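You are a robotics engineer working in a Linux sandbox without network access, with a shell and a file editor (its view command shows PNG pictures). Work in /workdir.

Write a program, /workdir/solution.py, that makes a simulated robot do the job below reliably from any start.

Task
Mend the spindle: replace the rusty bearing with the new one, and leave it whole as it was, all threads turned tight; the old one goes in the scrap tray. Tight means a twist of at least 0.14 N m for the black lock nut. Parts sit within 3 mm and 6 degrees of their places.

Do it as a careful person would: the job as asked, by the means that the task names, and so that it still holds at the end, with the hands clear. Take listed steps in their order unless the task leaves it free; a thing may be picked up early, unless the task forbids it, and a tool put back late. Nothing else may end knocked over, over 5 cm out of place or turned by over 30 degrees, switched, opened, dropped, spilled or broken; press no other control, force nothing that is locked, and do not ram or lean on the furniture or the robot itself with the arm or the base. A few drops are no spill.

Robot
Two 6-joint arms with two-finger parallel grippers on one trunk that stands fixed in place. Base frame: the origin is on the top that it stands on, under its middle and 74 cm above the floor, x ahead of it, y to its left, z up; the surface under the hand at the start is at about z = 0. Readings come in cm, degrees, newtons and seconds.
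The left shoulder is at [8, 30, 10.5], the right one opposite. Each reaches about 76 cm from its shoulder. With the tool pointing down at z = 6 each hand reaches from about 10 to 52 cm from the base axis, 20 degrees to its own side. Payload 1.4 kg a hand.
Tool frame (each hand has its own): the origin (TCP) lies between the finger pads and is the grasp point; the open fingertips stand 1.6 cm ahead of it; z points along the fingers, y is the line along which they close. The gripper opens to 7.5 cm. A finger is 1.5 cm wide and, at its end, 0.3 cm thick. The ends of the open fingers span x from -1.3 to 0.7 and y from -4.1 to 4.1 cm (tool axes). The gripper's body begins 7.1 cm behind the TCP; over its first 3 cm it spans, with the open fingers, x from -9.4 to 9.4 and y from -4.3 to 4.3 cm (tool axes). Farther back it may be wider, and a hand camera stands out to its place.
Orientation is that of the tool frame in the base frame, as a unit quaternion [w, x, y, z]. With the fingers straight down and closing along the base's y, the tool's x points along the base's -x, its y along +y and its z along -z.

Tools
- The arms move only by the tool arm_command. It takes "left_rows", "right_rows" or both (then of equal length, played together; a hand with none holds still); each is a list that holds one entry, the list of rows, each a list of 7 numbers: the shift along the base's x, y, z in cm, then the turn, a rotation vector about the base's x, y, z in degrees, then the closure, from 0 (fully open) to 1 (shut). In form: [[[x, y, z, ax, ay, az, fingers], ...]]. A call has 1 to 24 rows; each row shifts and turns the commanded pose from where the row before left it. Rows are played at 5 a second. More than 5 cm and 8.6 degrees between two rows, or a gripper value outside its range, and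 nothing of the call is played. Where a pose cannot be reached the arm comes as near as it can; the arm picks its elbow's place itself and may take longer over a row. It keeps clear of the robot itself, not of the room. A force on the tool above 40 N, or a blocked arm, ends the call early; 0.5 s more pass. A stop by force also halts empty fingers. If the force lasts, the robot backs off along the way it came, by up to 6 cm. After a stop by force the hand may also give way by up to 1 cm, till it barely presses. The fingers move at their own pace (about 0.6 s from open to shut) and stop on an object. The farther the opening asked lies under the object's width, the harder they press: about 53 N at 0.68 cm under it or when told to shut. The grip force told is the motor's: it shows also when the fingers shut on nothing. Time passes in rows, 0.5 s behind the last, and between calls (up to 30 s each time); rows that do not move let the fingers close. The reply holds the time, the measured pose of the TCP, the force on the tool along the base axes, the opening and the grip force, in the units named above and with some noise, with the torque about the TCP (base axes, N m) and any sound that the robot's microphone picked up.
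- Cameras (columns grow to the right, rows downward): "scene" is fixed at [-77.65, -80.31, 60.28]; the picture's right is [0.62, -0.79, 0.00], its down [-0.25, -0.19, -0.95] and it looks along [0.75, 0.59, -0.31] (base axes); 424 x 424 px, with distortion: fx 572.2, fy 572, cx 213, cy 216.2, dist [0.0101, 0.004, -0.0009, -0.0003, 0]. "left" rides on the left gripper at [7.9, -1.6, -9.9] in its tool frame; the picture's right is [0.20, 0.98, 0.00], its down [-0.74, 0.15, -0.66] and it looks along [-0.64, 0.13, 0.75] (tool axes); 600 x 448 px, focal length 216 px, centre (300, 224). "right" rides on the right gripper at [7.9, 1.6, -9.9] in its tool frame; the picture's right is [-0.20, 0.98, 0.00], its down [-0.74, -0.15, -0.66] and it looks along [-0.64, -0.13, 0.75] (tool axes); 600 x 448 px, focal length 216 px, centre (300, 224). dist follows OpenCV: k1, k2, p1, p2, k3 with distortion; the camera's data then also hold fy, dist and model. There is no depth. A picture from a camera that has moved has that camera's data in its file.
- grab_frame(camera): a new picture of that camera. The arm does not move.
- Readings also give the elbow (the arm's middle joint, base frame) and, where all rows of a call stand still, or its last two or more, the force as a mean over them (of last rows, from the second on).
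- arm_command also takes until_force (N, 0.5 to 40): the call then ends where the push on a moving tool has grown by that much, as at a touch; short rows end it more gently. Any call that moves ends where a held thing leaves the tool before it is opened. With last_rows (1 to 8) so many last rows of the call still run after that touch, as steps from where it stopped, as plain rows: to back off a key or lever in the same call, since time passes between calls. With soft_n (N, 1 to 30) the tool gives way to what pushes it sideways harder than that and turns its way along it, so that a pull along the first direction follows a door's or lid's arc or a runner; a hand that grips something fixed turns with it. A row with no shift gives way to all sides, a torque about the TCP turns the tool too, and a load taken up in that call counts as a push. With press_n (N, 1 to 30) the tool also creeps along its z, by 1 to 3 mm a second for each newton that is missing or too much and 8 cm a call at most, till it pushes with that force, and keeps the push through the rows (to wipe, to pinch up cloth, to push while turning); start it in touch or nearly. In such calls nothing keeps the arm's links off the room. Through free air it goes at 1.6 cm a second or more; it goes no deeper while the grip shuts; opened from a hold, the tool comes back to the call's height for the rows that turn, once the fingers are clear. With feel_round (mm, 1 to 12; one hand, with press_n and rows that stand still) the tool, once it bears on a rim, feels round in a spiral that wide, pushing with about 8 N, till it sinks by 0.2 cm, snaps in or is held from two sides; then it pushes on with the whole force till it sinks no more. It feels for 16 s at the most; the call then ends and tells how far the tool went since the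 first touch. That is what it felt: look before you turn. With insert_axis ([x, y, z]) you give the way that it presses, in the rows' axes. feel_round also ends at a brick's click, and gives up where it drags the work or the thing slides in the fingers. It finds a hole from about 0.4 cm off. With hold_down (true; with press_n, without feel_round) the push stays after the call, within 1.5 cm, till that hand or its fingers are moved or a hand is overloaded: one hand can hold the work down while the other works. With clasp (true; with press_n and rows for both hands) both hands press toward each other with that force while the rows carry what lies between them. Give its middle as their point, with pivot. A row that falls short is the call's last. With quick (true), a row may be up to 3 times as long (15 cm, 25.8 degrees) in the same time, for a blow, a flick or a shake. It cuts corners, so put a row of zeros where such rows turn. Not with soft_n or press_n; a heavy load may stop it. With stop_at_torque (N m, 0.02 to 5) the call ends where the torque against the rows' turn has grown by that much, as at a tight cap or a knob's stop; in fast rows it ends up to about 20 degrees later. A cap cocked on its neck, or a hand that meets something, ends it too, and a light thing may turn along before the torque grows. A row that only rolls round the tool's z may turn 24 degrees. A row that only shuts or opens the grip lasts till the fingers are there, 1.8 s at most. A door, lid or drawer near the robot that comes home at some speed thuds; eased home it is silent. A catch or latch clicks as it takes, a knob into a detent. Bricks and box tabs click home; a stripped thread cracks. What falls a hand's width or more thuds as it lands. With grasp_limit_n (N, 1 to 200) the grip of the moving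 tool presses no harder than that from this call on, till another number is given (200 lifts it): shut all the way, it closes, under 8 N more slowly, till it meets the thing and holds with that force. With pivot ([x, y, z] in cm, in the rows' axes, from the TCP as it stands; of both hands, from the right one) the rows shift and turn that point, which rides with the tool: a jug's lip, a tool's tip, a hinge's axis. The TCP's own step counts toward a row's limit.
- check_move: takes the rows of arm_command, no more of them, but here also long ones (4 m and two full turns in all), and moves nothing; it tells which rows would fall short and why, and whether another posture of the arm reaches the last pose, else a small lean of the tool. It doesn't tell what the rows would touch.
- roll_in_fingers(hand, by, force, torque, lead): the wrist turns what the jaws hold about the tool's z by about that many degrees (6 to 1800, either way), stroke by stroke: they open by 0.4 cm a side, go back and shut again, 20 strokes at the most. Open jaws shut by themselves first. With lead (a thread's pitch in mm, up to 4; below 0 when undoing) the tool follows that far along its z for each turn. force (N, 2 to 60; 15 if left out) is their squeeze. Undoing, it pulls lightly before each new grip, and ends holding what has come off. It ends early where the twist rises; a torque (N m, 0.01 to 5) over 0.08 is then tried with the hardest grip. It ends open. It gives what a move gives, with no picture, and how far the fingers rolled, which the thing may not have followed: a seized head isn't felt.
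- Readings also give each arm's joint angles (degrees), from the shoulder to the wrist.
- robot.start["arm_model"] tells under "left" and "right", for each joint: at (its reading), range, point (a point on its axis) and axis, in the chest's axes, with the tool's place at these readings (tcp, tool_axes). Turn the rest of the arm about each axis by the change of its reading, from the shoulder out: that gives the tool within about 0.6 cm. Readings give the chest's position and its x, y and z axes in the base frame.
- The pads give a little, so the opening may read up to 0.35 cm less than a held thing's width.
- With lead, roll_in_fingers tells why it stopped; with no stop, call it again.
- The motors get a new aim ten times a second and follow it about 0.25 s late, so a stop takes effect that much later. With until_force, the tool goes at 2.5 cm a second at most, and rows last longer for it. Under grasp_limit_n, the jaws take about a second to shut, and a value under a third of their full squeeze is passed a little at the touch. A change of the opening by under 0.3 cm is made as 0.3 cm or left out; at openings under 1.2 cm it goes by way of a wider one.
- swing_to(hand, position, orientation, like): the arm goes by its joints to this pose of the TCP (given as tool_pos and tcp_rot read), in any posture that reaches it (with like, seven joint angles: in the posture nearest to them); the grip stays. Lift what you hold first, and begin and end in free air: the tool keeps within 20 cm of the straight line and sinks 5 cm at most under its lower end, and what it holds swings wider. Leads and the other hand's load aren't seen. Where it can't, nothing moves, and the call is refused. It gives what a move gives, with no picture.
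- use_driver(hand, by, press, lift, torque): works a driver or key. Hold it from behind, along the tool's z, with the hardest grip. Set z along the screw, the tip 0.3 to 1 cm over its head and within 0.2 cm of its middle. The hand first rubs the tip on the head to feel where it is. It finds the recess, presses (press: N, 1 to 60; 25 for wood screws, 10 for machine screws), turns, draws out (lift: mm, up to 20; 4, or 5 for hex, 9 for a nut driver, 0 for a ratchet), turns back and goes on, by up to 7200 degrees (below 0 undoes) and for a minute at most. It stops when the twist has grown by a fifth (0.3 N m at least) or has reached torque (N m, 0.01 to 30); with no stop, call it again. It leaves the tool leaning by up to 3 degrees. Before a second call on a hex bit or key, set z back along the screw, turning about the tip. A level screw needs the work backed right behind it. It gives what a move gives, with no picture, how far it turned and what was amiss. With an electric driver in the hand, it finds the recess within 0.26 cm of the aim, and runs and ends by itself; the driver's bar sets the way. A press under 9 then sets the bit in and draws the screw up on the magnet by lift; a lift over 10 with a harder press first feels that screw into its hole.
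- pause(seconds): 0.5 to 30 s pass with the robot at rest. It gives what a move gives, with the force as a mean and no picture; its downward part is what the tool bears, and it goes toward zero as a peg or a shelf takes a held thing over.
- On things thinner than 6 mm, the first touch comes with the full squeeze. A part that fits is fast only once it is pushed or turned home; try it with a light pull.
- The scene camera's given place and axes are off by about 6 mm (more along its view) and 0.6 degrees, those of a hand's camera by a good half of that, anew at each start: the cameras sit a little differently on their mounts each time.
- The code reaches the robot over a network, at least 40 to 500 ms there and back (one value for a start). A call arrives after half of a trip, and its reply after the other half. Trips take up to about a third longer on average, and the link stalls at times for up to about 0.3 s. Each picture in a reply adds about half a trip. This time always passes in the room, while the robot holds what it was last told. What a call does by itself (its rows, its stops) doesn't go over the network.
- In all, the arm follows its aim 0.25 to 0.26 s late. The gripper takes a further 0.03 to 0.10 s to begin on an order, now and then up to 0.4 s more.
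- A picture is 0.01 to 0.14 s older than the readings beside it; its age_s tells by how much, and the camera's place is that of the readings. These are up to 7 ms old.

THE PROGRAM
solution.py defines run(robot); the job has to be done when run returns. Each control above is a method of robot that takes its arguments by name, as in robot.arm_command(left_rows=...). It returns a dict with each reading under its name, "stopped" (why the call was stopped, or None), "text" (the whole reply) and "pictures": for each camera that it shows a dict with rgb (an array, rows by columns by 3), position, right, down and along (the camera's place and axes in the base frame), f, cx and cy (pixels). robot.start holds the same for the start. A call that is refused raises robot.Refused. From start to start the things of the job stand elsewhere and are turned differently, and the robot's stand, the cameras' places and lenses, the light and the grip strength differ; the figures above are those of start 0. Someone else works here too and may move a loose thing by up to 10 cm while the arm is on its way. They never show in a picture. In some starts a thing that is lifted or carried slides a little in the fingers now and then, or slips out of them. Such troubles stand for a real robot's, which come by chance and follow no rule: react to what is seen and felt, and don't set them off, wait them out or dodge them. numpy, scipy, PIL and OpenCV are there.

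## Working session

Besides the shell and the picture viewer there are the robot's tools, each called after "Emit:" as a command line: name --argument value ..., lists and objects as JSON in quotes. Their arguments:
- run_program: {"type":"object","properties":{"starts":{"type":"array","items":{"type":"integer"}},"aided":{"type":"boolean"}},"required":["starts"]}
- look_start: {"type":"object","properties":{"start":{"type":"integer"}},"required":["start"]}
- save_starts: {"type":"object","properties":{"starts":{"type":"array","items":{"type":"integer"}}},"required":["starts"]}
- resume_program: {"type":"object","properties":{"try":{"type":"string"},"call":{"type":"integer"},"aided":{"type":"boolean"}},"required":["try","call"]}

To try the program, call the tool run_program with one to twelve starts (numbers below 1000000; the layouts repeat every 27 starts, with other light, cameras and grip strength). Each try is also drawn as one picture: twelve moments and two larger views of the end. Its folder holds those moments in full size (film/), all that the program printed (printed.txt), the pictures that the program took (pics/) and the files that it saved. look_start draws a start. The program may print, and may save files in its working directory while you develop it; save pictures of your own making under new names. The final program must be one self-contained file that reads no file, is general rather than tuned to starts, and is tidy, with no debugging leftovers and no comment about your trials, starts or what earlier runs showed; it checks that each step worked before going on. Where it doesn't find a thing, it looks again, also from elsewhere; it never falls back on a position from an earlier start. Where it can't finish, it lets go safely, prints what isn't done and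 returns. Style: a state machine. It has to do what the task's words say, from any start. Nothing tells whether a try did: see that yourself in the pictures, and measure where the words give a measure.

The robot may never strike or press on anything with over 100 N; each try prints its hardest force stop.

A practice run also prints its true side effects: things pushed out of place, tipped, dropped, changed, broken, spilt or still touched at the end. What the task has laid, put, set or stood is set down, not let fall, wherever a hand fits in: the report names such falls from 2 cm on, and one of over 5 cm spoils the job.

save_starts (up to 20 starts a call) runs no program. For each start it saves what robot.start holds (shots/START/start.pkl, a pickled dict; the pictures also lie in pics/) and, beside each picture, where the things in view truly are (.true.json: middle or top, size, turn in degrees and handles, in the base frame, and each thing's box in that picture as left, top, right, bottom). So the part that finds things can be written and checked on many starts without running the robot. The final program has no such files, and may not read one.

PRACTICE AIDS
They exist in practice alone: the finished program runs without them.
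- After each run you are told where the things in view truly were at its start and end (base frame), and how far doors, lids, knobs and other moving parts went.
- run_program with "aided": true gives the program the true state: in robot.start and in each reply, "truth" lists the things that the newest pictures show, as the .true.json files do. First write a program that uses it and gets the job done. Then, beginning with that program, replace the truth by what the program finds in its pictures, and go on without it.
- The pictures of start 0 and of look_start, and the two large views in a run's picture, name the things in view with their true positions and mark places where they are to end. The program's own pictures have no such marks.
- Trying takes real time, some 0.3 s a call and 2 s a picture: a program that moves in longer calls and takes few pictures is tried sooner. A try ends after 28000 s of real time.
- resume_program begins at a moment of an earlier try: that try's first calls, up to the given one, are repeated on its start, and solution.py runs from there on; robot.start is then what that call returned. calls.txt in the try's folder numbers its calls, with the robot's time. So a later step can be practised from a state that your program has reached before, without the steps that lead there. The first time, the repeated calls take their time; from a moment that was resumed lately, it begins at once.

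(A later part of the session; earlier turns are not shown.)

Emit:
run_program --starts '[0,12]' --aided true

```text
start 0: the program ran to its end; ended at 1066 s after 555 calls; force stops 0; side effects: none; picture: runs/015_start0/film.png
truly, at the start (base frame, cm): new bearing middle [24.2, 21.0, 0.7], turned 67.0 degrees; steel spacer sleeve middle [14.0, -5.0, 9.3], turned -90.0 degrees; red bearing middle [14.0, -5.0, 10.6], turned -90.0 degrees; black flinger ring middle [14.0, -5.0, 11.7], turned -90.0 degrees; toothed pulley middle [14.0, -5.0, 12.9], turned -90.0 degrees; brass thrust collar middle [14.0, -5.0, 14.1], turned -90.0 degrees; black lock nut middle [14.0, -5.0, 15.2], turned -90.0 degrees; rusty bearing middle [14.0, -5.0, 7.9], turned -90.0 degrees; scrap top [21.0, -35.0, 0.4], turned -90.0 degrees; oil can middle [47.0, 40.0, 9.3], turned -90.0 degrees; scrap tray middle [21.0, -35.0, 1.5], turned -90.0 degrees; leaflet middle [44.6, -13.8, 13.3], turned -106.0 degrees; yellow-marked valve body middle [34.5, -53.0, 2.5], turned -90.0 degrees
truly, at the end (base frame, cm): new bearing middle [14.0, -5.0, 7.9], turned -5.0 degrees; steel spacer sleeve middle [14.0, -5.0, 9.3], turned -96.0 degrees; red bearing middle [14.0, -5.0, 10.6], turned 176.0 degrees; black flinger ring middle [14.0, -5.0, 11.7], turned -167.0 degrees; toothed pulley middle [14.0, -5.0, 12.9], turned -171.0 degrees; brass thrust collar middle [14.0, -5.0, 14.1], turned -175.0 degrees; black lock nut middle [14.0, -5.0, 15.2], turned 173.0 degrees; rusty bearing middle [20.7, -34.9, 1.1], turned 157.0 degrees; scrap top [21.0, -35.0, 0.4], turned -90.0 degrees; scrap tray middle [21.0, -35.0, 1.5], turned -90.0 degrees; leaflet middle [44.6, -13.8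, 13.3], turned -106.0 degrees; oil can middle [47.0, 40.0, 9.3], turned -90.0 degrees; yellow-marked valve body middle [34.5, -53.0, 2.5], turned -90.0 degrees
park: the left arm was stopped on its way
take_off: the spacer sleeve has left the fingers
The spindle is mended and the rusty bearing is in the scrap tray.

start 12: the program ran to its end; ended at 973 s after 578 calls; force stops 0; side effects: none; picture: runs/015_start12/film.png
truly, at the start (base frame, cm): new bearing middle [13.7, 23.9, 0.7], turned -85.0 degrees; steel spacer sleeve middle [14.0, 5.0, 9.3], turned -90.0 degrees; red bearing middle [14.0, 5.0, 10.6], turned -90.0 degrees; black flinger ring middle [14.0, 5.0, 11.7], turned -90.0 degrees; toothed pulley middle [14.0, 5.0, 12.9], turned -90.0 degrees; brass thrust collar middle [14.0, 5.0, 14.1], turned -90.0 degrees; black lock nut middle [14.0, 5.0, 15.2], turned -90.0 degrees; rusty bearing middle [14.0, 5.0, 7.9], turned -90.0 degrees; scrap top [21.0, -25.0, 0.4], turned -90.0 degrees; yellow-marked valve body middle [34.5, -43.0, 2.5], turned -90.0 degrees; leaflet middle [44.9, 17.0, 13.3], turned -92.0 degrees; scrap tray middle [21.0, -25.0, 1.5], turned -90.0 degrees; oil can middle [47.0, 50.0, 9.3], turned -90.0 degrees
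truly, at the end (base frame, cm): new bearing middle [14.0, 5.0, 7.9], turned -153.0 degrees; steel spacer sleeve middle [14.0, 5.0, 9.3], turned -77.0 degrees; red bearing middle [14.0, 5.0, 10.6], turned -75.0 degrees; black flinger ring middle [14.0, 5.0, 11.7], turned -75.0 degrees; toothed pulley middle [14.0, 5.0, 12.9], turned -72.0 degrees; brass thrust collar middle [14.0, 5.0, 14.1], turned -72.0 degrees; black lock nut middle [14.0, 5.0, 15.2], turned 20.0 degrees; rusty bearing middle [21.1, -25.1, 1.1], turned -158.0 degrees; scrap top [21.0, -25.0, 0.4], turned -90.0 degrees; scrap tray middle [21.0, -25.0, 1.5], turned -90.0 degrees; yellow-marked valve body middle [34.5, -43.0, 2.5], turned -90.0 degrees; leaflet middle [44.9, 17.0, 13.3], turned -92.0 degrees; oil can middle [47.0, 50.0, 9.3], turned -90.0 degrees
The spindle is mended and the rusty bearing is in the scrap tray.
```

```bash
cd /workdir; cut -c1-230 runs/015_start0/log.txt | head -230
```

```text
   mount left True
   mount right True
== retract call 0 t 0.0 left ['rusty', 'spacer', 'red', 'flinger', 'toothed', 'thrust', 'lock'] rise 0.00 load None cpu 1
== find_spindle call 2 t 5.3 left ['rusty', 'spacer', 'red', 'flinger', 'toothed', 'thrust', 'lock'] rise 0.00 load None cpu 1
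frame keys ['stopped', 'text', 'taken', 'truth', 'pictures']
   spindle 4 True sup 0.84/610 [ 0.62  4.23  0.04 -0.27  0.52 -0.27] S [14.66 -5.38  0.74]
== calibrate call 4 t 8.5 left ['rusty', 'spacer', 'red', 'flinger', 'toothed', 'thrust', 'lock'] rise 0.00 load None cpu 1
   spindle 6 True sup 0.82/840 [-0.05  0.02 -0.02  0.07 -0.08  0.08] S [14.66 -5.45  0.78]
   spindle 8 True sup 0.80/760 [ 0.13 -0.18 -0.09  0.27 -0.26 -0.18] S [14.69 -5.44  0.59]
   spindle 10 True sup 0.69/570 [ 0.18 -0.05 -0.1  -0.03 -0.11  0.31] S [14.8  -5.47  0.68]
   spindle 12 True sup 0.72/763 [-0.08 -0.05  0.02  0.04  0.14  0.08] S [14.68 -5.48  0.42]
   match 14 new bearing [24.74 21.01 -0.05] from [24.28 20.86  0.  ] rate 0.88 sup 0.84/191 true [24.2 21.   0. ] tilt 0
== calibrate call 18 t 31.0 left ['rusty', 'spacer', 'red', 'flinger', 'toothed', 'thrust', 'lock'] rise 0.00 load None cpu 2
   spindle 21 True sup 0.73/795 [ 0.75 -0.68 -0.06 -0.34 -3.76  0.79] S [14.65 -5.44  0.37]
   spindle 23 True sup 0.72/748 [-0.03  0.05 -0.02 -0.2  -0.19  0.11] S [14.57 -5.45  0.24]
   spindle 25 True sup 0.67/654 [-0.18  0.16 -0.08 -0.17  0.09  0.13] S [14.54 -5.41  0.18]
   spindle 27 True sup 0.70/738 [ 0.11  0.    0.01  0.09 -0.2   0.04] S [14.55 -5.4   0.2 ]
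   tray [ 21.06 -35.78   0.86] 1 sup 0.98/103 [21.0, -35.0, 1.5]
== unscrew call 33 t 56.4 right ['rusty', 'spacer', 'red', 'flinger', 'toothed', 'thrust', 'lock'] rise 0.00 load None cpu 3
   spindle 35 True sup 0.66/664 [-0.01  0.07  0.02 -0.2  -0.06 -0.13] S [14.5  -5.45  0.11]
   settle 36 1 miss [-0.01 -0.11  0.02]
   slide 37 True 15 miss [-0.09 -0.12  0.1 ] tcp-S [-0.09 -0.12 15.9 ] lag [ 0.02 -0.25 -0.41] F [ 0.  -0.1  2.5] w 5.80/0
   spindle 38 True sup 0.68/664 [ 0.01  0.14 -0.09  0.17 -0.06 -0.1 ] S [14.49 -5.43  0.1 ]
   shaft 38 lock nut [ 0.   0.  14.6] rate 0.70 true [14.  -5.  14.6] tilt 0
   settle 40 1 miss [-0.02  0.11  0.1 ]
   stroke 220 True rise 0.09 tcp-S [ 0.08 -0.12 16.06] lag [ 0.06 -0.37 -0.17] F [0.2 2.4 2.5] w 3.61/42 Tz -0.1
   settle 42 0 miss [ 0.06 -0.12 -0.09]
   stroke 219 True rise 0.18 tcp-S [-0.18 -0.13 15.93] lag [ 0.07 -0.31 -0.03] F [-0.6  2.8  2.7] w 3.60/28 Tz -0.1
   settle 44 0 miss [-0.02 -0.05  0.01]
   stroke 220 True rise 0.27 tcp-S [ 0.03 -0.14 16.1 ] lag [ 0.16 -0.35 -0.05] F [0.5 4.9 4.9] w 3.67/30 Tz -0.05
   spindle 46 True sup 0.58/663 [ 0.14  0.08 -0.11 -0.06  0.06 -0.2 ] S [14.52 -5.47  0.15]
   shaft 46 lock nut [ 0.   -0.08 14.95] rate 0.52 true [14.  -5.  14.8] tilt 0
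   settle 47 0 miss [ 0.13 -0.11  0.02]
   stroke 219 True rise 0.44 tcp-S [-0.13 -0.03 16.26] lag [ 0.03 -0.41 -0.14] F [-0.1  1.7  2.9] w 3.68/31 Tz -0.11
   settle 50 1 miss [ 0.03 -0.02 -0.06]
   stroke 220 True rise 0.53 tcp-S [-0.02 -0.08 16.26] lag [ 0.19 -0.42  0.01] F [-0.7  3.6  3.2] w 3.61/26 Tz -0.04
   settle 52 0 miss [ 0.03 -0.18 -0.08]
   stroke 219 True rise 0.62 tcp-S [-0.06 -0.08 16.32] lag [-0.05 -0.36 -0.04] F [0.2 3.1 2. ] w 3.67/31 Tz -0.07
   spindle 54 True sup 0.59/674 [ 0.09  0.05 -0.01 -0.03 -0.1  -0.05] S [14.53 -5.48  0.15]
   shaft 54 lock nut [ 0.   0.  15.1] rate 0.52 true [14.  -5.  15.1] tilt 0
   settle 55 0 miss [ 0.02 -0.1  -0.  ]
   stroke 219 True rise 0.59 tcp-S [ 0.03 -0.02 16.37] lag [-0.14 -0.42 -0.13] F [-0.5  2.   2.1] w 3.70/32 Tz -0.03
   settle 57 0 miss [ 0.04 -0.13  0.05]
   stroke 220 True rise 0.68 tcp-S [ 0.06 -0.05 16.41] lag [ 0.06 -0.43 -0.03] F [-0.8  1.7  0.7] w 3.61/25 Tz -0.07
   settle 59 0 miss [ 0.08 -0.14  0.  ]
   stroke 219 True rise 0.77 tcp-S [-0.06 -0.06 16.54] lag [-0.05 -0.39 -0.14] F [0.4 2.5 2.1] w 3.67/30 Tz -0.09
   spindle 61 True sup 0.64/679 [ 0.08  0.02 -0.   -0.01 -0.09 -0.04] S [14.52 -5.49  0.14]
   shaft 61 lock nut [ 0.   0.  15.4] rate 0.51 true [14.  -5.  15.4] tilt 0
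   settle 62 0 miss [ 0.01 -0.09  0.08]
   stroke 220 True rise 0.89 tcp-S [ 0.13 -0.05 16.75] lag [-0.   -0.44 -0.18] F [0.5 3.3 3.3] w 3.70/31 Tz -0.08
   settle 64 0 miss [-0.06 -0.11  0.07]
   stroke 220 True rise 0.90 tcp-S [ 0.17 -0.05 16.69] lag [-0.03 -0.44 -0.04] F [1.3 5.5 3.7] w 3.62/25 Tz -0.09
   spindle 66 True sup 0.65/682 [ 0.05 -0.02  0.01 -0.08 -0.01 -0.14] S [14.53 -5.5   0.15]
   shaft 66 lock nut [ 0.    0.   15.45] rate 0.50 true [14.  -5.  15.5] tilt 1
== take_off call 68 t 164.3 right ['rusty', 'spacer', 'red', 'flinger', 'toothed', 'thrust', 'lock'] rise 0.85 load None cpu 4
   spindle 71 True sup 0.76/669 [ 0.03 -0.05 -0.09  0.15 -0.07 -0.1 ] S [14.53 -5.51  0.14]
   shaft 71 lock nut [ 0.    0.   15.45] rate 0.63 true [14.  -5.  15.5] tilt 0
   slide 72 True 15 miss [-0.01 -0.03 -0.12] tcp-S [-0.13  0.47 18.82] lag [0.05 0.03 0.2 ] F [ 0.6 -4.1  3. ] w 5.30/0
   spindle 73 True sup 0.77/648 [ 0.02 -0.02 -0.05  0.03 -0.23 -0.16] S [14.53 -5.52  0.13]
   settle 73 0 miss [ 0.   -0.05  0.24]
   slide 74 True 12 miss [-0.01  0.06 -0.1 ] tcp-S [-0.13  0.57 17.14] lag [ 0.06 -0.03  0.32] F [-0.5 -4.3  2.7] w 5.30/0
   settle 74 0 miss [-0.01  0.06 -0.1 ]
   grip lock nut dw -0.10 [-0.03  0.    1.23] pitch 25.0
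   slide 76 True 14 miss [-0.02  0.23 -0.35] load-S [-0.02  0.25 16.74] lag [ 0.09 -0.19  0.29] F [-1.8  4.1 -3.6] w 3.66/50
   held 77 True rate 0.63 sup 0.77/91 [0.15 0.04 0.03 0.34] p [-0.17  0.04  1.26] pitch 25.3 load-S [ 0.05  0.12 16.77] lag [ 0.09 -0.19  0.29] F [-1.8  4.1 -3.6] w 3.66/50 true [14.  -4.8 16.8] tilt 1
== park call 77 t 180.6 left ['rusty', 'spacer', 'red', 'flinger', 'toothed', 'thrust'] rise 0.00 load lock nut cpu 5
   plan (array([27. , 13.5,  0. ]), np.float64(0.0)) call 78
   held 80 True rate 0.70 sup 0.89/91 [ 0.05 -0.   -0.03 -0.36] p [-0.2   0.04  1.32] pitch 25.0 load [26.81 13.59  7.72] lag [ 0.2  -0.14 -0.12] F [0.5 0.  2.3] w 3.66/50 true [26.1 13.9  8. ] tilt 1
   slide 81 True 15 miss [-0.25  0.17 -0.21] load [26.73 13.69  1.28] lag [ 0.16 -0.09 -0.19] F [ 0.  -0.4  1.6] w 3.66/51
   settle 82 1 miss [-0.04  0.   -0.11]
      STOP 83 stopped in row 8 (left hand): the force on the tool changed by as much as was asked; the commanded pose now lies on the row's line, as far along as the tool got []
   slide 83 False 9 miss [-0.12  0.05  0.47] load [26.87 13.55 -0.03] lag [0. 0. 0.] F [0.2 0.5 0.5] w 3.66/50
   release load [26.87 13.55 -0.03] lag [0. 0. 0.] F [0.2 0.5 0.5] w 3.66/50 lag6 0.0 Tz -0.01
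   match 87 lock nut [26.57 13.74 -0.09] from [26.87 13.55 -0.03] rate 0.75 sup 0.75/96 true [26.3 13.9  0. ] tilt 0
== take_off call 87 t 198.7 left ['rusty', 'spacer', 'red', 'flinger', 'toothed', 'thrust'] rise 0.00 load None cpu 6
   spindle 89 True sup 0.80/633 [ 0.03 -0.03 -0.08  0.12 -0.09 -0.1 ] S [14.53 -5.52  0.13]
   shaft 89 thrust collar [ 0.   0.  13.6] rate 0.68 true [14.  -5.  13.7] tilt 0
   slide 90 True 15 miss [ 0.09  0.06 -0.14] tcp-S [-0.03  0.56 16.6 ] lag [ 0.13 -0.16 -0.41] F [-0.1 -0.6  1.9] w 4.66/0
   spindle 91 True sup 0.82/627 [ 0.   -0.04 -0.05 -0.04 -0.   -0.09] S [14.53 -5.53  0.13]
   settle 91 0 miss [0.08 0.01 0.22]
   slide 92 True 12 miss [-0.14  0.1  -0.29] tcp-S [-0.26  0.61 15.14] lag [-0.02 -0.09  0.36] F [ 0.2 -2.5  0.9] w 4.66/0
   settle 94 2 miss [-0.02  0.13 -0.02]
   grip thrust collar dw -0.21 [0.25 0.   1.93] pitch 25.7
   slide 96 True 14 miss [ 0.04  0.16 -0.08] load-S [ 0.04  0.17 17.01] lag [ 0.16 -0.09  0.03] F [ 0.   3.3 -3.7] w 2.99/50
   held 97 True rate 0.68 sup 0.72/72 [ 0.16  0.02  0.29 -2.37] p [-0.01  0.02  1.73] pitch 23.3 load-S [ 0.09  0.01 17.31] lag [ 0.16 -0.09  0.03] F [ 0.   3.3 -3.7] w 2.99/50 true [14.  -4.8 17.3] tilt 1
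== park call 97 t 215.0 left ['rusty', 'spacer', 'red', 'flinger', 'toothed'] rise 0.00 load thrust collar cpu 6
   plan (array([24.5,  6. ,  0. ]), np.float64(0.0)) call 98
   held 100 True rate 0.80 sup 0.85/72 [-0.19  0.03  0.13 -0.07] p [0.1  0.04 1.53] pitch 23.2 load [24.51  6.38  8.07] lag [ 0.12 -0.01 -0.34] F [ 0.1 -0.9  1. ] w 2.99/50 true [23.9  6.7  8.2] tilt 2
   slide 101 True 15 miss [-0.11  0.07 -0.03] load [24.39  6.08  1.47] lag [-0.12 -0.12 -0.32] F [-1.4  0.1  3. ] w 2.99/50
   settle 101 0 miss [-0.11  0.07  0.27]
   slide 102 True 9 miss [ 0.17 -0.18  0.4 ] load [24.69  5.8  -0.09] lag [-0.23  0.14 -0.71] F [-0.4  0.1  3.7] w 2.99/49
   release load [24.69  5.8  -0.09] lag [-0.23  0.14 -0.71] F [-0.4  0.1  3.7] w 2.99/49 lag6 0.6 Tz 0.0
   match 106 thrust collar [24.63  5.86 -0.06] from [24.69  5.8  -0.09] rate 0.85 sup 0.82/88 true [24.3  6.1  0. ] tilt 0
== take_off call 106 t 232.1 left ['rusty', 'spacer', 'red', 'flinger', 'toothed'] rise 0.00 load None cpu 7
   spindle 108 True sup 0.77/614 [ 0.05 -0.03 -0.05  0.18 -0.22  0.15] S [14.54 -5.53  0.12]
   shaft 108 toothed pulley [ 0.    0.08 12.15] rate 0.81 true [14.  -5.  12.1] tilt 0
   slide 109 True 15 miss [-0.08  0.12 -0.12] tcp-S [-0.21  0.63 16.12] lag [ 0.06 -0.14  0.19] F [ 0.4 -1.4  1.2] w 6.10/0
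   spindle 110 True sup 0.73/622 [ 0.07 -0.02 -0.04 -0.04 -0.02 -0.01] S [14.54 -5.53  0.11]
   settle 110 0 miss [-0.02  0.1   0.25]
   slide 111 True 12 miss [ 0.01 -0.   -0.32] tcp-S [-0.11  0.51 13.81] lag [ 0.04 -0.13  0.53] F [ 1.3 -3.9  2.8] w 6.10/0
   settle 113 2 miss [-0.08  0.09 -0.05]
   grip toothed pulley dw -0.22 [-0.07  0.    1.36] pitch 24.7
   slide 115 True 14 miss [ 0.08  0.2  -0.46] load-S [ 0.08  0.23 16.63] lag [ 0.13 -0.12  0.41] F [-2.   4.4 -3.6] w 4.38/47
   held 116 True rate 0.78 sup 0.77/96 [ 0.05  0.    0.05 -1.86] p [-0.14  0.    1.33] pitch 22.9 load-S [ 0.1   0.15 16.68] lag [ 0.13 -0.12  0.41] F [-2.   4.4 -3.6] w 4.38/47 true [14.  -4.8 16.7] tilt 1
== park call 116 t 249.4 left ['rusty', 'spacer', 'red', 'flinger'] rise 0.00 load toothed pulley cpu 8
   plan (array([32.5, 19. ,  0. ]), np.float64(0.0)) call 117
   held 119 True rate 0.80 sup 0.74/97 [-0.16 -0.01 -0.47 -3.68] p [ 0.2  -0.01  1.71] pitch 19.2 load [32.32 19.28  7.22] lag [ 0.1  -0.12 -0.09] F [-1.2  0.3  1. ] w 4.34/45 true [31.8 19.4  7.4] tilt 2
   slide 120 True 15 miss [-0.27  0.07 -0.52] load [32.2  19.08  0.97] lag [ 0.09 -0.24  0.11] F [-1.5  0.4  1. ] w 4.34/45
   settle 120 0 miss [-0.27  0.07 -0.22]
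      STOP 121 stopped in row 9 (left hand): the force on the tool changed by as much as was asked; the commanded pose now lies on the row's line, as far along as the tool got []
   slide 121 False 9 miss [-0.01  0.01  0.37] load [32.49 19.01 -0.14] lag [0. 0. 0.] F [-0.5  0.2  1. ] w 4.34/46
   release load [32.49 19.01 -0.14] lag [0. 0. 0.] F [-0.5  0.2  1. ] w 4.34/46 lag6 0.0 Tz -0.01
   match 125 toothed pulley [32.47 19.04 -0.15] from [32.49 19.01 -0.14] rate 0.92 sup 0.83/112 true [32.2 19.1  0. ] tilt 0
== take_off call 125 t 267.1 left ['rusty', 'spacer', 'red', 'flinger'] rise 0.00 load None cpu 8
   spindle 127 True sup 0.75/568 [ 0.04 -0.    0.01  0.07 -0.01  0.01] S [14.54 -5.53  0.11]
   shaft 127 flinger ring [ 0.   0.  11.2] rate 0.74 true [14.   -5.   11.25] tilt 0
   slide 128 True 15 miss [ 0.04  0.03 -0.25] tcp-S [-0.09  0.54 14.09] lag [ 0.12 -0.    0.3 ] F [-1. -4.  1.] w 6.55/0
   spindle 129 True sup 0.78/588 [ 0.02 -0.02 -0.06  0.07 -0.11 -0.04] S [14.54 -5.53  0.11]
   settle 129 0 miss [0.06 0.02 0.09]
   slide 130 True 12 miss [0.04 0.12 0.  ] tcp-S [-0.08  0.63 12.94] lag [ 0.06 -0.04  0.19] F [ 0.7 -3.5  2.2] w 6.55/0
   settle 130 0 miss [0.04 0.12 0.  ]
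   grip flinger ring dw -0.28 [0.03 0.   1.39] pitch 25.0
   slide 132 True 14 miss [ 0.15  0.16 -0.16] load-S [ 0.15  0.17 16.94] lag [ 0.15 -0.06  0.1 ] F [-1.4  4.3 -4.5] w 4.72/52
   held 133 True rate 0.73 sup 0.79/97 [ 0.01  0.01  0.05 -1.51] p [-0.    0.01  1.35] pitch 23.5 load-S [ 0.16  0.15 16.99] lag [ 0.15 -0.06  0.1 ] F [-1.4  4.3 -4.5] w 4.72/52 true [14.1  -4.9  16.95] tilt 0
== park call 133 t 283.6 left ['rusty', 'spacer', 'red'] rise 0.00 load flinger ring cpu 9
   plan (array([32.5,  8.5,  0. ]), np.float64(0.0)) call 134
   held 136 True rate 0.77 sup 0.77/97 [-0.01  0.    0.    0.09] p [0.01 0.01 1.34] pitch 23.5 load [32.58  8.68  8.07] lag [ 0.08  0.05 -0.51] F [ 0.2 -1.1  2.8] w 4.72/52 true [32.    8.9   8.35] tilt 0
   slide 137 True 15 miss [-0.02  0.17 -0.14] load [32.48  8.68  1.36] lag [-0.07 -0.04 -0.42] F [-1.2 -0.9  2. ] w 4.72/53
   settle 137 0 miss [-0.02  0.17  0.16]
   slide 138 True 9 miss [-0.04 -0.01  0.39] load [32.46  8.49 -0.11] lag [-0.3  -0.14 -0.89] F [ 0.  -0.1  7.7] w 4.72/53
   release load [32.46  8.49 -0.11] lag [-0.3  -0.14 -0.89] F [ 0.  -0.1  7.7] w 4.72/53 lag6 0.2 Tz 0.04
   match 142 flinger ring [32.39  8.52 -0.13] from [32.46  8.49 -0.11] rate 0.83 sup 0.82/116 true [32.1   8.8   0.05] tilt 0
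== take_off call 142 t 301.5 left ['rusty', 'spacer', 'red'] rise 0.00 load None cpu 10
   spindle 144 True sup 0.73/547 [-0.01 -0.01  0.04  0.09 -0.1   0.08] S [14.54 -5.53  0.11]
   shaft 144 red bearing [0.   0.   9.95] rate 0.79 true [14. -5. 10.] tilt 0
   slide 145 True 15 miss [-0.02 -0.14 -0.22] tcp-S [-0.15  0.37 13.27] lag [0.3  0.2  0.25] F [-0.2 -2.8  1.7] w 5.72/0
   spindle 146 True sup 0.72/564 [ 0.01 -0.04 -0.06  0.   -0.01 -0.08] S [14.54 -5.53  0.11]
   settle 146 0 miss [-0.02 -0.18  0.12]
   slide 147 True 12 miss [ 0.09 -0.14 -0.18] tcp-S [-0.03  0.37 11.6 ] lag [-0.02  0.14 -0.3 ] F [-0.5 -1.2  2.1] w 5.72/0
   settle 149 2 miss [ 0.06 -0.09 -0.11]
   grip red bearing dw -0.20 [0.06 0.   1.19] pitch 25.2
   slide 151 True 14 miss [ 0.12  0.04 -0.49] load-S [ 0.12  0.04 16.61] lag [0.26 0.08 0.43] F [-2.   3.9 -4.3] w 4.00/46
   held 152 True rate 0.79 sup 0.72/163 [-0.09  0.01  0.09 -0.58] p [0.1  0.01 1.07] pitch 24.6 load-S [ 0.11  0.12 16.7 ] lag [0.26 0.08 0.43] F [-2.   3.9 -4.3] w 4.00/46 true [14.1 -5.  16.6] tilt 0
== park call 152 t 321.2 left ['rusty', 'spacer'] rise 0.00 load red bearing cpu 11
   plan (array([30.5, 26.5,  0. ]), np.float64(0.0)) call 153
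      STOP 154 stopped in row 10 (left hand): the held thing left the tool; the commanded pose is now the measured one ['heard: thud']
   slide 154 False None miss [-11.04 -13.2    9.33] load [19.35 13.06 17.34] lag [0. 0. 0.] F [-1.8 -1.6  0. ] w 3.12/0
!!! park: the left arm was stopped on its way
== recover call 154 t 325.4 left ['rusty', 'spacer'] rise 0.00 load red bearing cpu 11
   slide 156 True 25 miss [-0. -0.  0.] tcp [19.11 13.34 18.94] lag [-0.01 -0.    0.01] F [-0.1 -0.8 -0.1] w 3.92/0
== find_part call 156 t 328.5 left ['rusty', 'spacer'] rise 0.00 load None cpu 11
   match 157 red bearing [15.93 10.83 -0.21] from [16.27 10.7   0.  ] rate 0.90 sup 0.79/164 true [15.3 11.1  0. ] tilt 0
== take_off call 157 t 328.5 left ['rusty', 'spacer'] rise 0.00 load None cpu 11
   spindle 159 True sup 0.76/530 [-0.02  0.    0.03  0.14 -0.11  0.01] S [14.54 -5.53  0.11]
   shaft 159 spacer sleeve [0.  0.  8.6] rate 0.69 true [14.  -5.   8.6] tilt 0
   slide 160 True 15 miss [ 0.07 -0.03 -0.13] tcp-S [-0.05  0.48 12.3 ] lag [ 0.06  0.01 -0.38] F [-0.8  0.1  1.9] w 4.52/0
   spindle 161 True sup 0.74/525 [ 0.08 -0.03 -0.01 -0.    0.    0.02] S [14.55 -5.53  0.1 ]
   settle 161 0 miss [ 0.15 -0.05  0.25]
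   slide 162 True 12 miss [-0.13 -0.01 -0.06] tcp-S [-0.25  0.5  10.48] lag [-0.18 -0.03  0.06] F [ 1.2 -3.7  2.1] w 4.52/0
   settle 162 0 miss [-0.13 -0.01 -0.06]
   grip spacer sleeve dw -0.18 [0.02 0.   1.28] pitch 25.0
      STOP 164 stopped in row 9 (left hand): the held thing left the tool; the commanded pose is now the measured one []
   slide 164 False 14 miss [ 0.02  0.06 -1.68] load-S [ 0.03  0.05 15.42] lag [0. 0. 0.] F [ 0.5 -0.4  0.3] w 1.92/0
!!! take_off: the spacer sleeve has left the fingers
== recover call 164 t 344.6 left ['rusty'] rise 0.00 load spacer sleeve cpu 11
   slide 166 True 25 miss [-0.05  0.08 -0.03] tcp-S [-0.13  0.64 19.27] lag [ 0.03 -0.07 -0.04] F [-0.3  3.9 -3.1] w 2.72/0
== find_part call 166 t 348.1 left ['rusty'] rise 0.00 load None cpu 11
   spindle 169 True sup 0.77/444 [ 0.04  0.02  0.06 -0.02 -0.01  0.1 ] S [14.55 -5.52  0.11]
   shaft 169 spacer sleeve [0.   0.08 8.7 ] rate 0.69 true [14.  -5.   8.6] tilt 0
== take_off call 169 t 350.4 left ['rusty', 'spacer'] rise 0.10 load None cpu 12
   spindle 171 True sup 0.79/508 [ 0.   -0.    0.    0.08  0.05  0.  ] S [14.54 -5.52  0.11]
   shaft 171 spacer sleeve [0.  0.  8.6] rate 0.70 true [14.  -5.   8.6] tilt 0
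   slide 172 True 15 miss [-0.    0.03  0.03] tcp-S [-0.13  0.54 12.57] lag [-0.11 -0.06  0.17] F [-1.7 -0.4  0.6] w 4.50/0
   spindle 173 True sup 0.74/529 [ 0.02 -0.02 -0.02  0.07 -0.05 -0.02] S [14.55 -5.52  0.11]
   settle 174 1 miss [-0.07  0.03 -0.12]
   slide 175 True 12 miss [ 0.07 -0.04  0.06] tcp-S [-0.05  0.47 10.7 ] lag [ 0.1  -0.   -0.51] F [-0.5 -0.3  2.9] w 4.50/0
   settle 175 0 miss [ 0.07 -0.04  0.06]
   grip spacer sleeve dw -0.18 [ 0.11 -0.    1.33] pitch 25.1
   slide 177 True 14 miss [-0.05  0.12 -0.11] load-S [-0.05  0.13 16.99] lag [-0.   -0.12  0.04] F [-0.9  6.6 -5.4] w 2.82/49
   held 178 True rate 0.69 sup 0.83/72 [-0.13 -0.   -0.01 -1.01] p [ 0.23 -0.    1.29] pitch 24.1 load-S [-0.08  0.25 16.97] lag [-0.   -0.12  0.04] F [-0.9  6.6 -5.4] w 2.82/49 true [14.  -4.9 16.9] tilt 0
== park call 178 t 366.8 left ['rusty'] rise 0.00 load spacer sleeve cpu 13
   plan (array([30.5, 26.5,  0. ]), np.float64(0.0)) call 179
   held 181 True rate 0.75 sup 0.78/72 [ 0.01  0.    0.   -0.22] p [0.22 0.   1.29] pitch 23.9 load [30.39 26.75  7.77] lag [ 0.13 -0.08 -0.12] F [ 0.8 -1.6  1.3] w 2.82/48 true [29.9 26.7  7.9] tilt 1
   slide 182 True 15 miss [-0.1   0.06 -0.12] load [30.37 26.56  1.38] lag [-0.01 -0.11 -0.26] F [ 0.1 -1.1  1.7] w 2.82/48
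   settle 182 0 miss [-0.1   0.06  0.18]
   slide 183 True 9 miss [ 0.4  -0.1   0.33] load [30.92 26.41 -0.17] lag [-0.5   0.11 -0.76] F [1.5 2.2 6.2] w 2.82/48
   release load [30.92 26.41 -0.17] lag [-0.5   0.11 -0.76] F [1.5 2.2 6.2] w 2.82/48 lag6 0.0 Tz -0.04
   match 187 spacer sleeve [30.95 26.48 -0.15] from [30.92 26.41 -0.17] rate 0.76 sup 0.80/89 true [30.6 26.5  0. ] tilt 0
== take_off call 187 t 384.9 left ['rusty'] rise 0.00 load None cpu 13
   spindle 190 True sup 0.69/487 [-0.03 -0.06 -0.03 -0.21  0.09 -0.05] S [14.55 -5.53  0.11]
   shaft 190 rusty bearing [0.   0.   7.15] rate 0.66 true [14.  -5.   7.2] tilt 0
   slide 191 True 15 miss [-0.09  0.18  0.24] tcp-S [-0.26 -0.31 11.53] lag [ 0.02 -0.07 -0.21] F [2.  1.8 2.4] w 6.22/0
   spindle 192 True sup 0.64/467 [-0.02 -0.08 -0.1  -0.23  0.09 -0.05] S [14.55 -5.54  0.11]
   settle 193 1 miss [-0.09  0.01  0.01]
   slide 194 True 12 miss [0.15 0.05 0.03] tcp-S [-0.03 -0.44  9.42] lag [ 0.12 -0.18 -0.5 ] F [ 0.3 -0.3  2.1] w 6.22/0
   settle 196 2 miss [-0.1  -0.1  -0.03]
   grip rusty bearing dw -0.18 [ 0.02 -0.    1.63] pitch 24.8
   slide 198 True 14 miss [-0.  -0.1 -0.2] load-S [-0.01 -0.12 16.89] lag [0.02 0.11 0.27] F [ 0.  -2.9 -3.6] w 4.52/48
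   held 199 True rate 0.68 sup 0.72/177 [ 0.06 -0.03  0.13  0.47] p [-0.09 -0.03  1.53] pitch 25.3 load-S [ 0.03 -0.08 17.02] lag [0.02 0.11 0.27] F [ 0.  -2.9 -3.6] w 4.52/48 true [14.  -5.1 16.9] tilt 1
== scrap call 199 t 409.2 right [] rise 0.00 load rusty bearing cpu 14
   plan (array([0. , 0. , 0.4]), np.float64(-20.0)) call 201
   held 203 True rate 0.67 sup 0.71/177 [-0.02 -0.    0.   -0.15] p [-0.08 -0.03  1.52] pitch 25.1 load [ 20.91 -35.55  10.37] lag [ 0.16 -0.27 -0.19] F [1.2 0.  1.8] w 4.52/48 true [ 20.8 -34.6  10.3] tilt 1
   tray [ 20.86 -36.03   0.36] 0 sup 0.99/88 [21.0, -35.0, 1.5]
   held 205 True rate 0.71 sup 0.67/176 [-0.01  0.    0.01  0.09] p [-0.07 -0.03  1.51] pitch 25.2 load [ 20.73 -36.09   5.43] lag [ 0.14 -0.17 -0.24] F [2.4 1.3 1.6] w 4.52/48 true [ 20.7 -35.1   5.3] tilt 1
   tray [ 20.94 -35.98   0.28] -0 sup 0.92/87 [21.0, -35.0, 1.5]
   slide 206 True 15 miss [-0.18  0.2   0.02] load [ 20.74 -35.78   2.19] lag [ 0.18 -0.03 -0.34] F [-0.6 -0.5  0.2] w 4.52/48
   settle 206 0 miss [-0.18  0.2   0.32]
   slide 207 True 9 miss [-0.21  0.11  0.34] load [ 20.71 -35.88   0.51] lag [ 0.03 -0.04 -0.76] F [1.  2.8 6.2] w 4.52/48
   release load [ 20.71 -35.88   0.51] lag [ 0.03 -0.04 -0.76] F [1.  2.8 6.2] w 4.52/48 lag6 -0.5 Tz -0.1
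   match 211 rusty bearing [ 20.66 -35.88   0.54] from [ 20.71 -35.88   0.51] rate 0.82 sup 0.84/190 true [ 20.7 -34.9   0.4] tilt 0
== pick call 211 t 428.7 right [] rise 0.00 load None cpu 15
   plan (25, np.float64(20.0)) call 215
   match 217 new bearing [24.64 21.06  0.05] from [24.74 21.01 -0.05] rate 0.82 sup 0.84/191 true [24.2 21.   0. ] tilt 0
   match 219 new bearing [24.55 21.    0.04] from [24.64 21.06  0.05] rate 0.80 sup 0.81/190 true [24.2 21.   0. ] tilt 0
   settle 222 3 miss [ 0.06 -0.07  0.13]
   slide 223 True 12 miss [-0.19 -0.01 -0.07] tcp [23.84 21.04  2.11] lag [-0.03 -0.19 -0.28] F [0.2 1.8 2.4] w 6.52/0
   settle 225 2 miss [-0.04 -0.    0.02]
   grip new bearing dw -0.21 [0.16 0.   1.58] pitch 25.3
   held 228 True rate 0.78 sup 0.73/175 [ 0.12  0.01 -0.05  0.2 ] p [0.07 0.01 1.67] pitch 25.5 load [24.48 21.16  2.87] lag [ 0.41 -0.41  0.77] F [-0.5 -0.2 -3.8] w 4.49/46 true [24.  21.2  2.9] tilt 0
== put_on call 228 t 452.8 left [] rise 0.00 load new bearing cpu 16
   spindle 230 True sup 0.82/487 [ 0.02 -0.01 -0.01  0.08 -0.15  0.14] S [14.55 -5.54  0.1 ]
   held 230 True rate 0.77 sup 0.78/175 [-0.01  0.   -0.01 -0.5 ] p [0.08 0.01 1.67] pitch 25.0 load-S [-0.21  0.58 16.67] lag [ 0.01 -0.21 -0.07] F [-0.4  3.9 -4.6] w 4.49/46 true [13.8 -4.5 16.6] tilt 2
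   settle 234 4 miss [-0.    0.03  0.02]
   spindle 235 True sup 0.78/465 [-0.05 -0.02 -0.04  0.12  0.   -0.23] S [14.55 -5.54  0.11]
   held 235 True rate 0.78 sup 0.74/175 [ 0.02  0.   -0.01 -0.15] p [0.07 0.01 1.69] pitch 24.8 load-S [-0.09 -0.   16.49] lag [0.18 0.23 0.65] F [-0.6 -0.9 -2.6] w 4.48/46 true [13.9 -5.1 16.4] tilt 1
   settle 237 2 miss [-0.05 -0.01 -0.03]
      STOP 238 stopped in row 4 (left hand): the force on the tool changed by as much as was asked; the commanded pose now lies on the row's line, as far along as the tool got []
   slide 238 False 7 miss [-0.09 -0.02  1.62] load-S [-0.09 -0.02 16.02] lag [0. 0. 0.] F [ 0.8 -2.4  0.2] w 4.48/46
   feel 0.25 load-S [ 0.11 -0.11 15.54] lag [ 0.16 -0.34  0.11] F [-2.3  3.7 -2.9] w 4.48/46
      STOP 240 stopped in row 5 (left hand): the force on the tool changed by as much as was asked; the commanded pose now lies on the row's line, as far along as the tool got []
```

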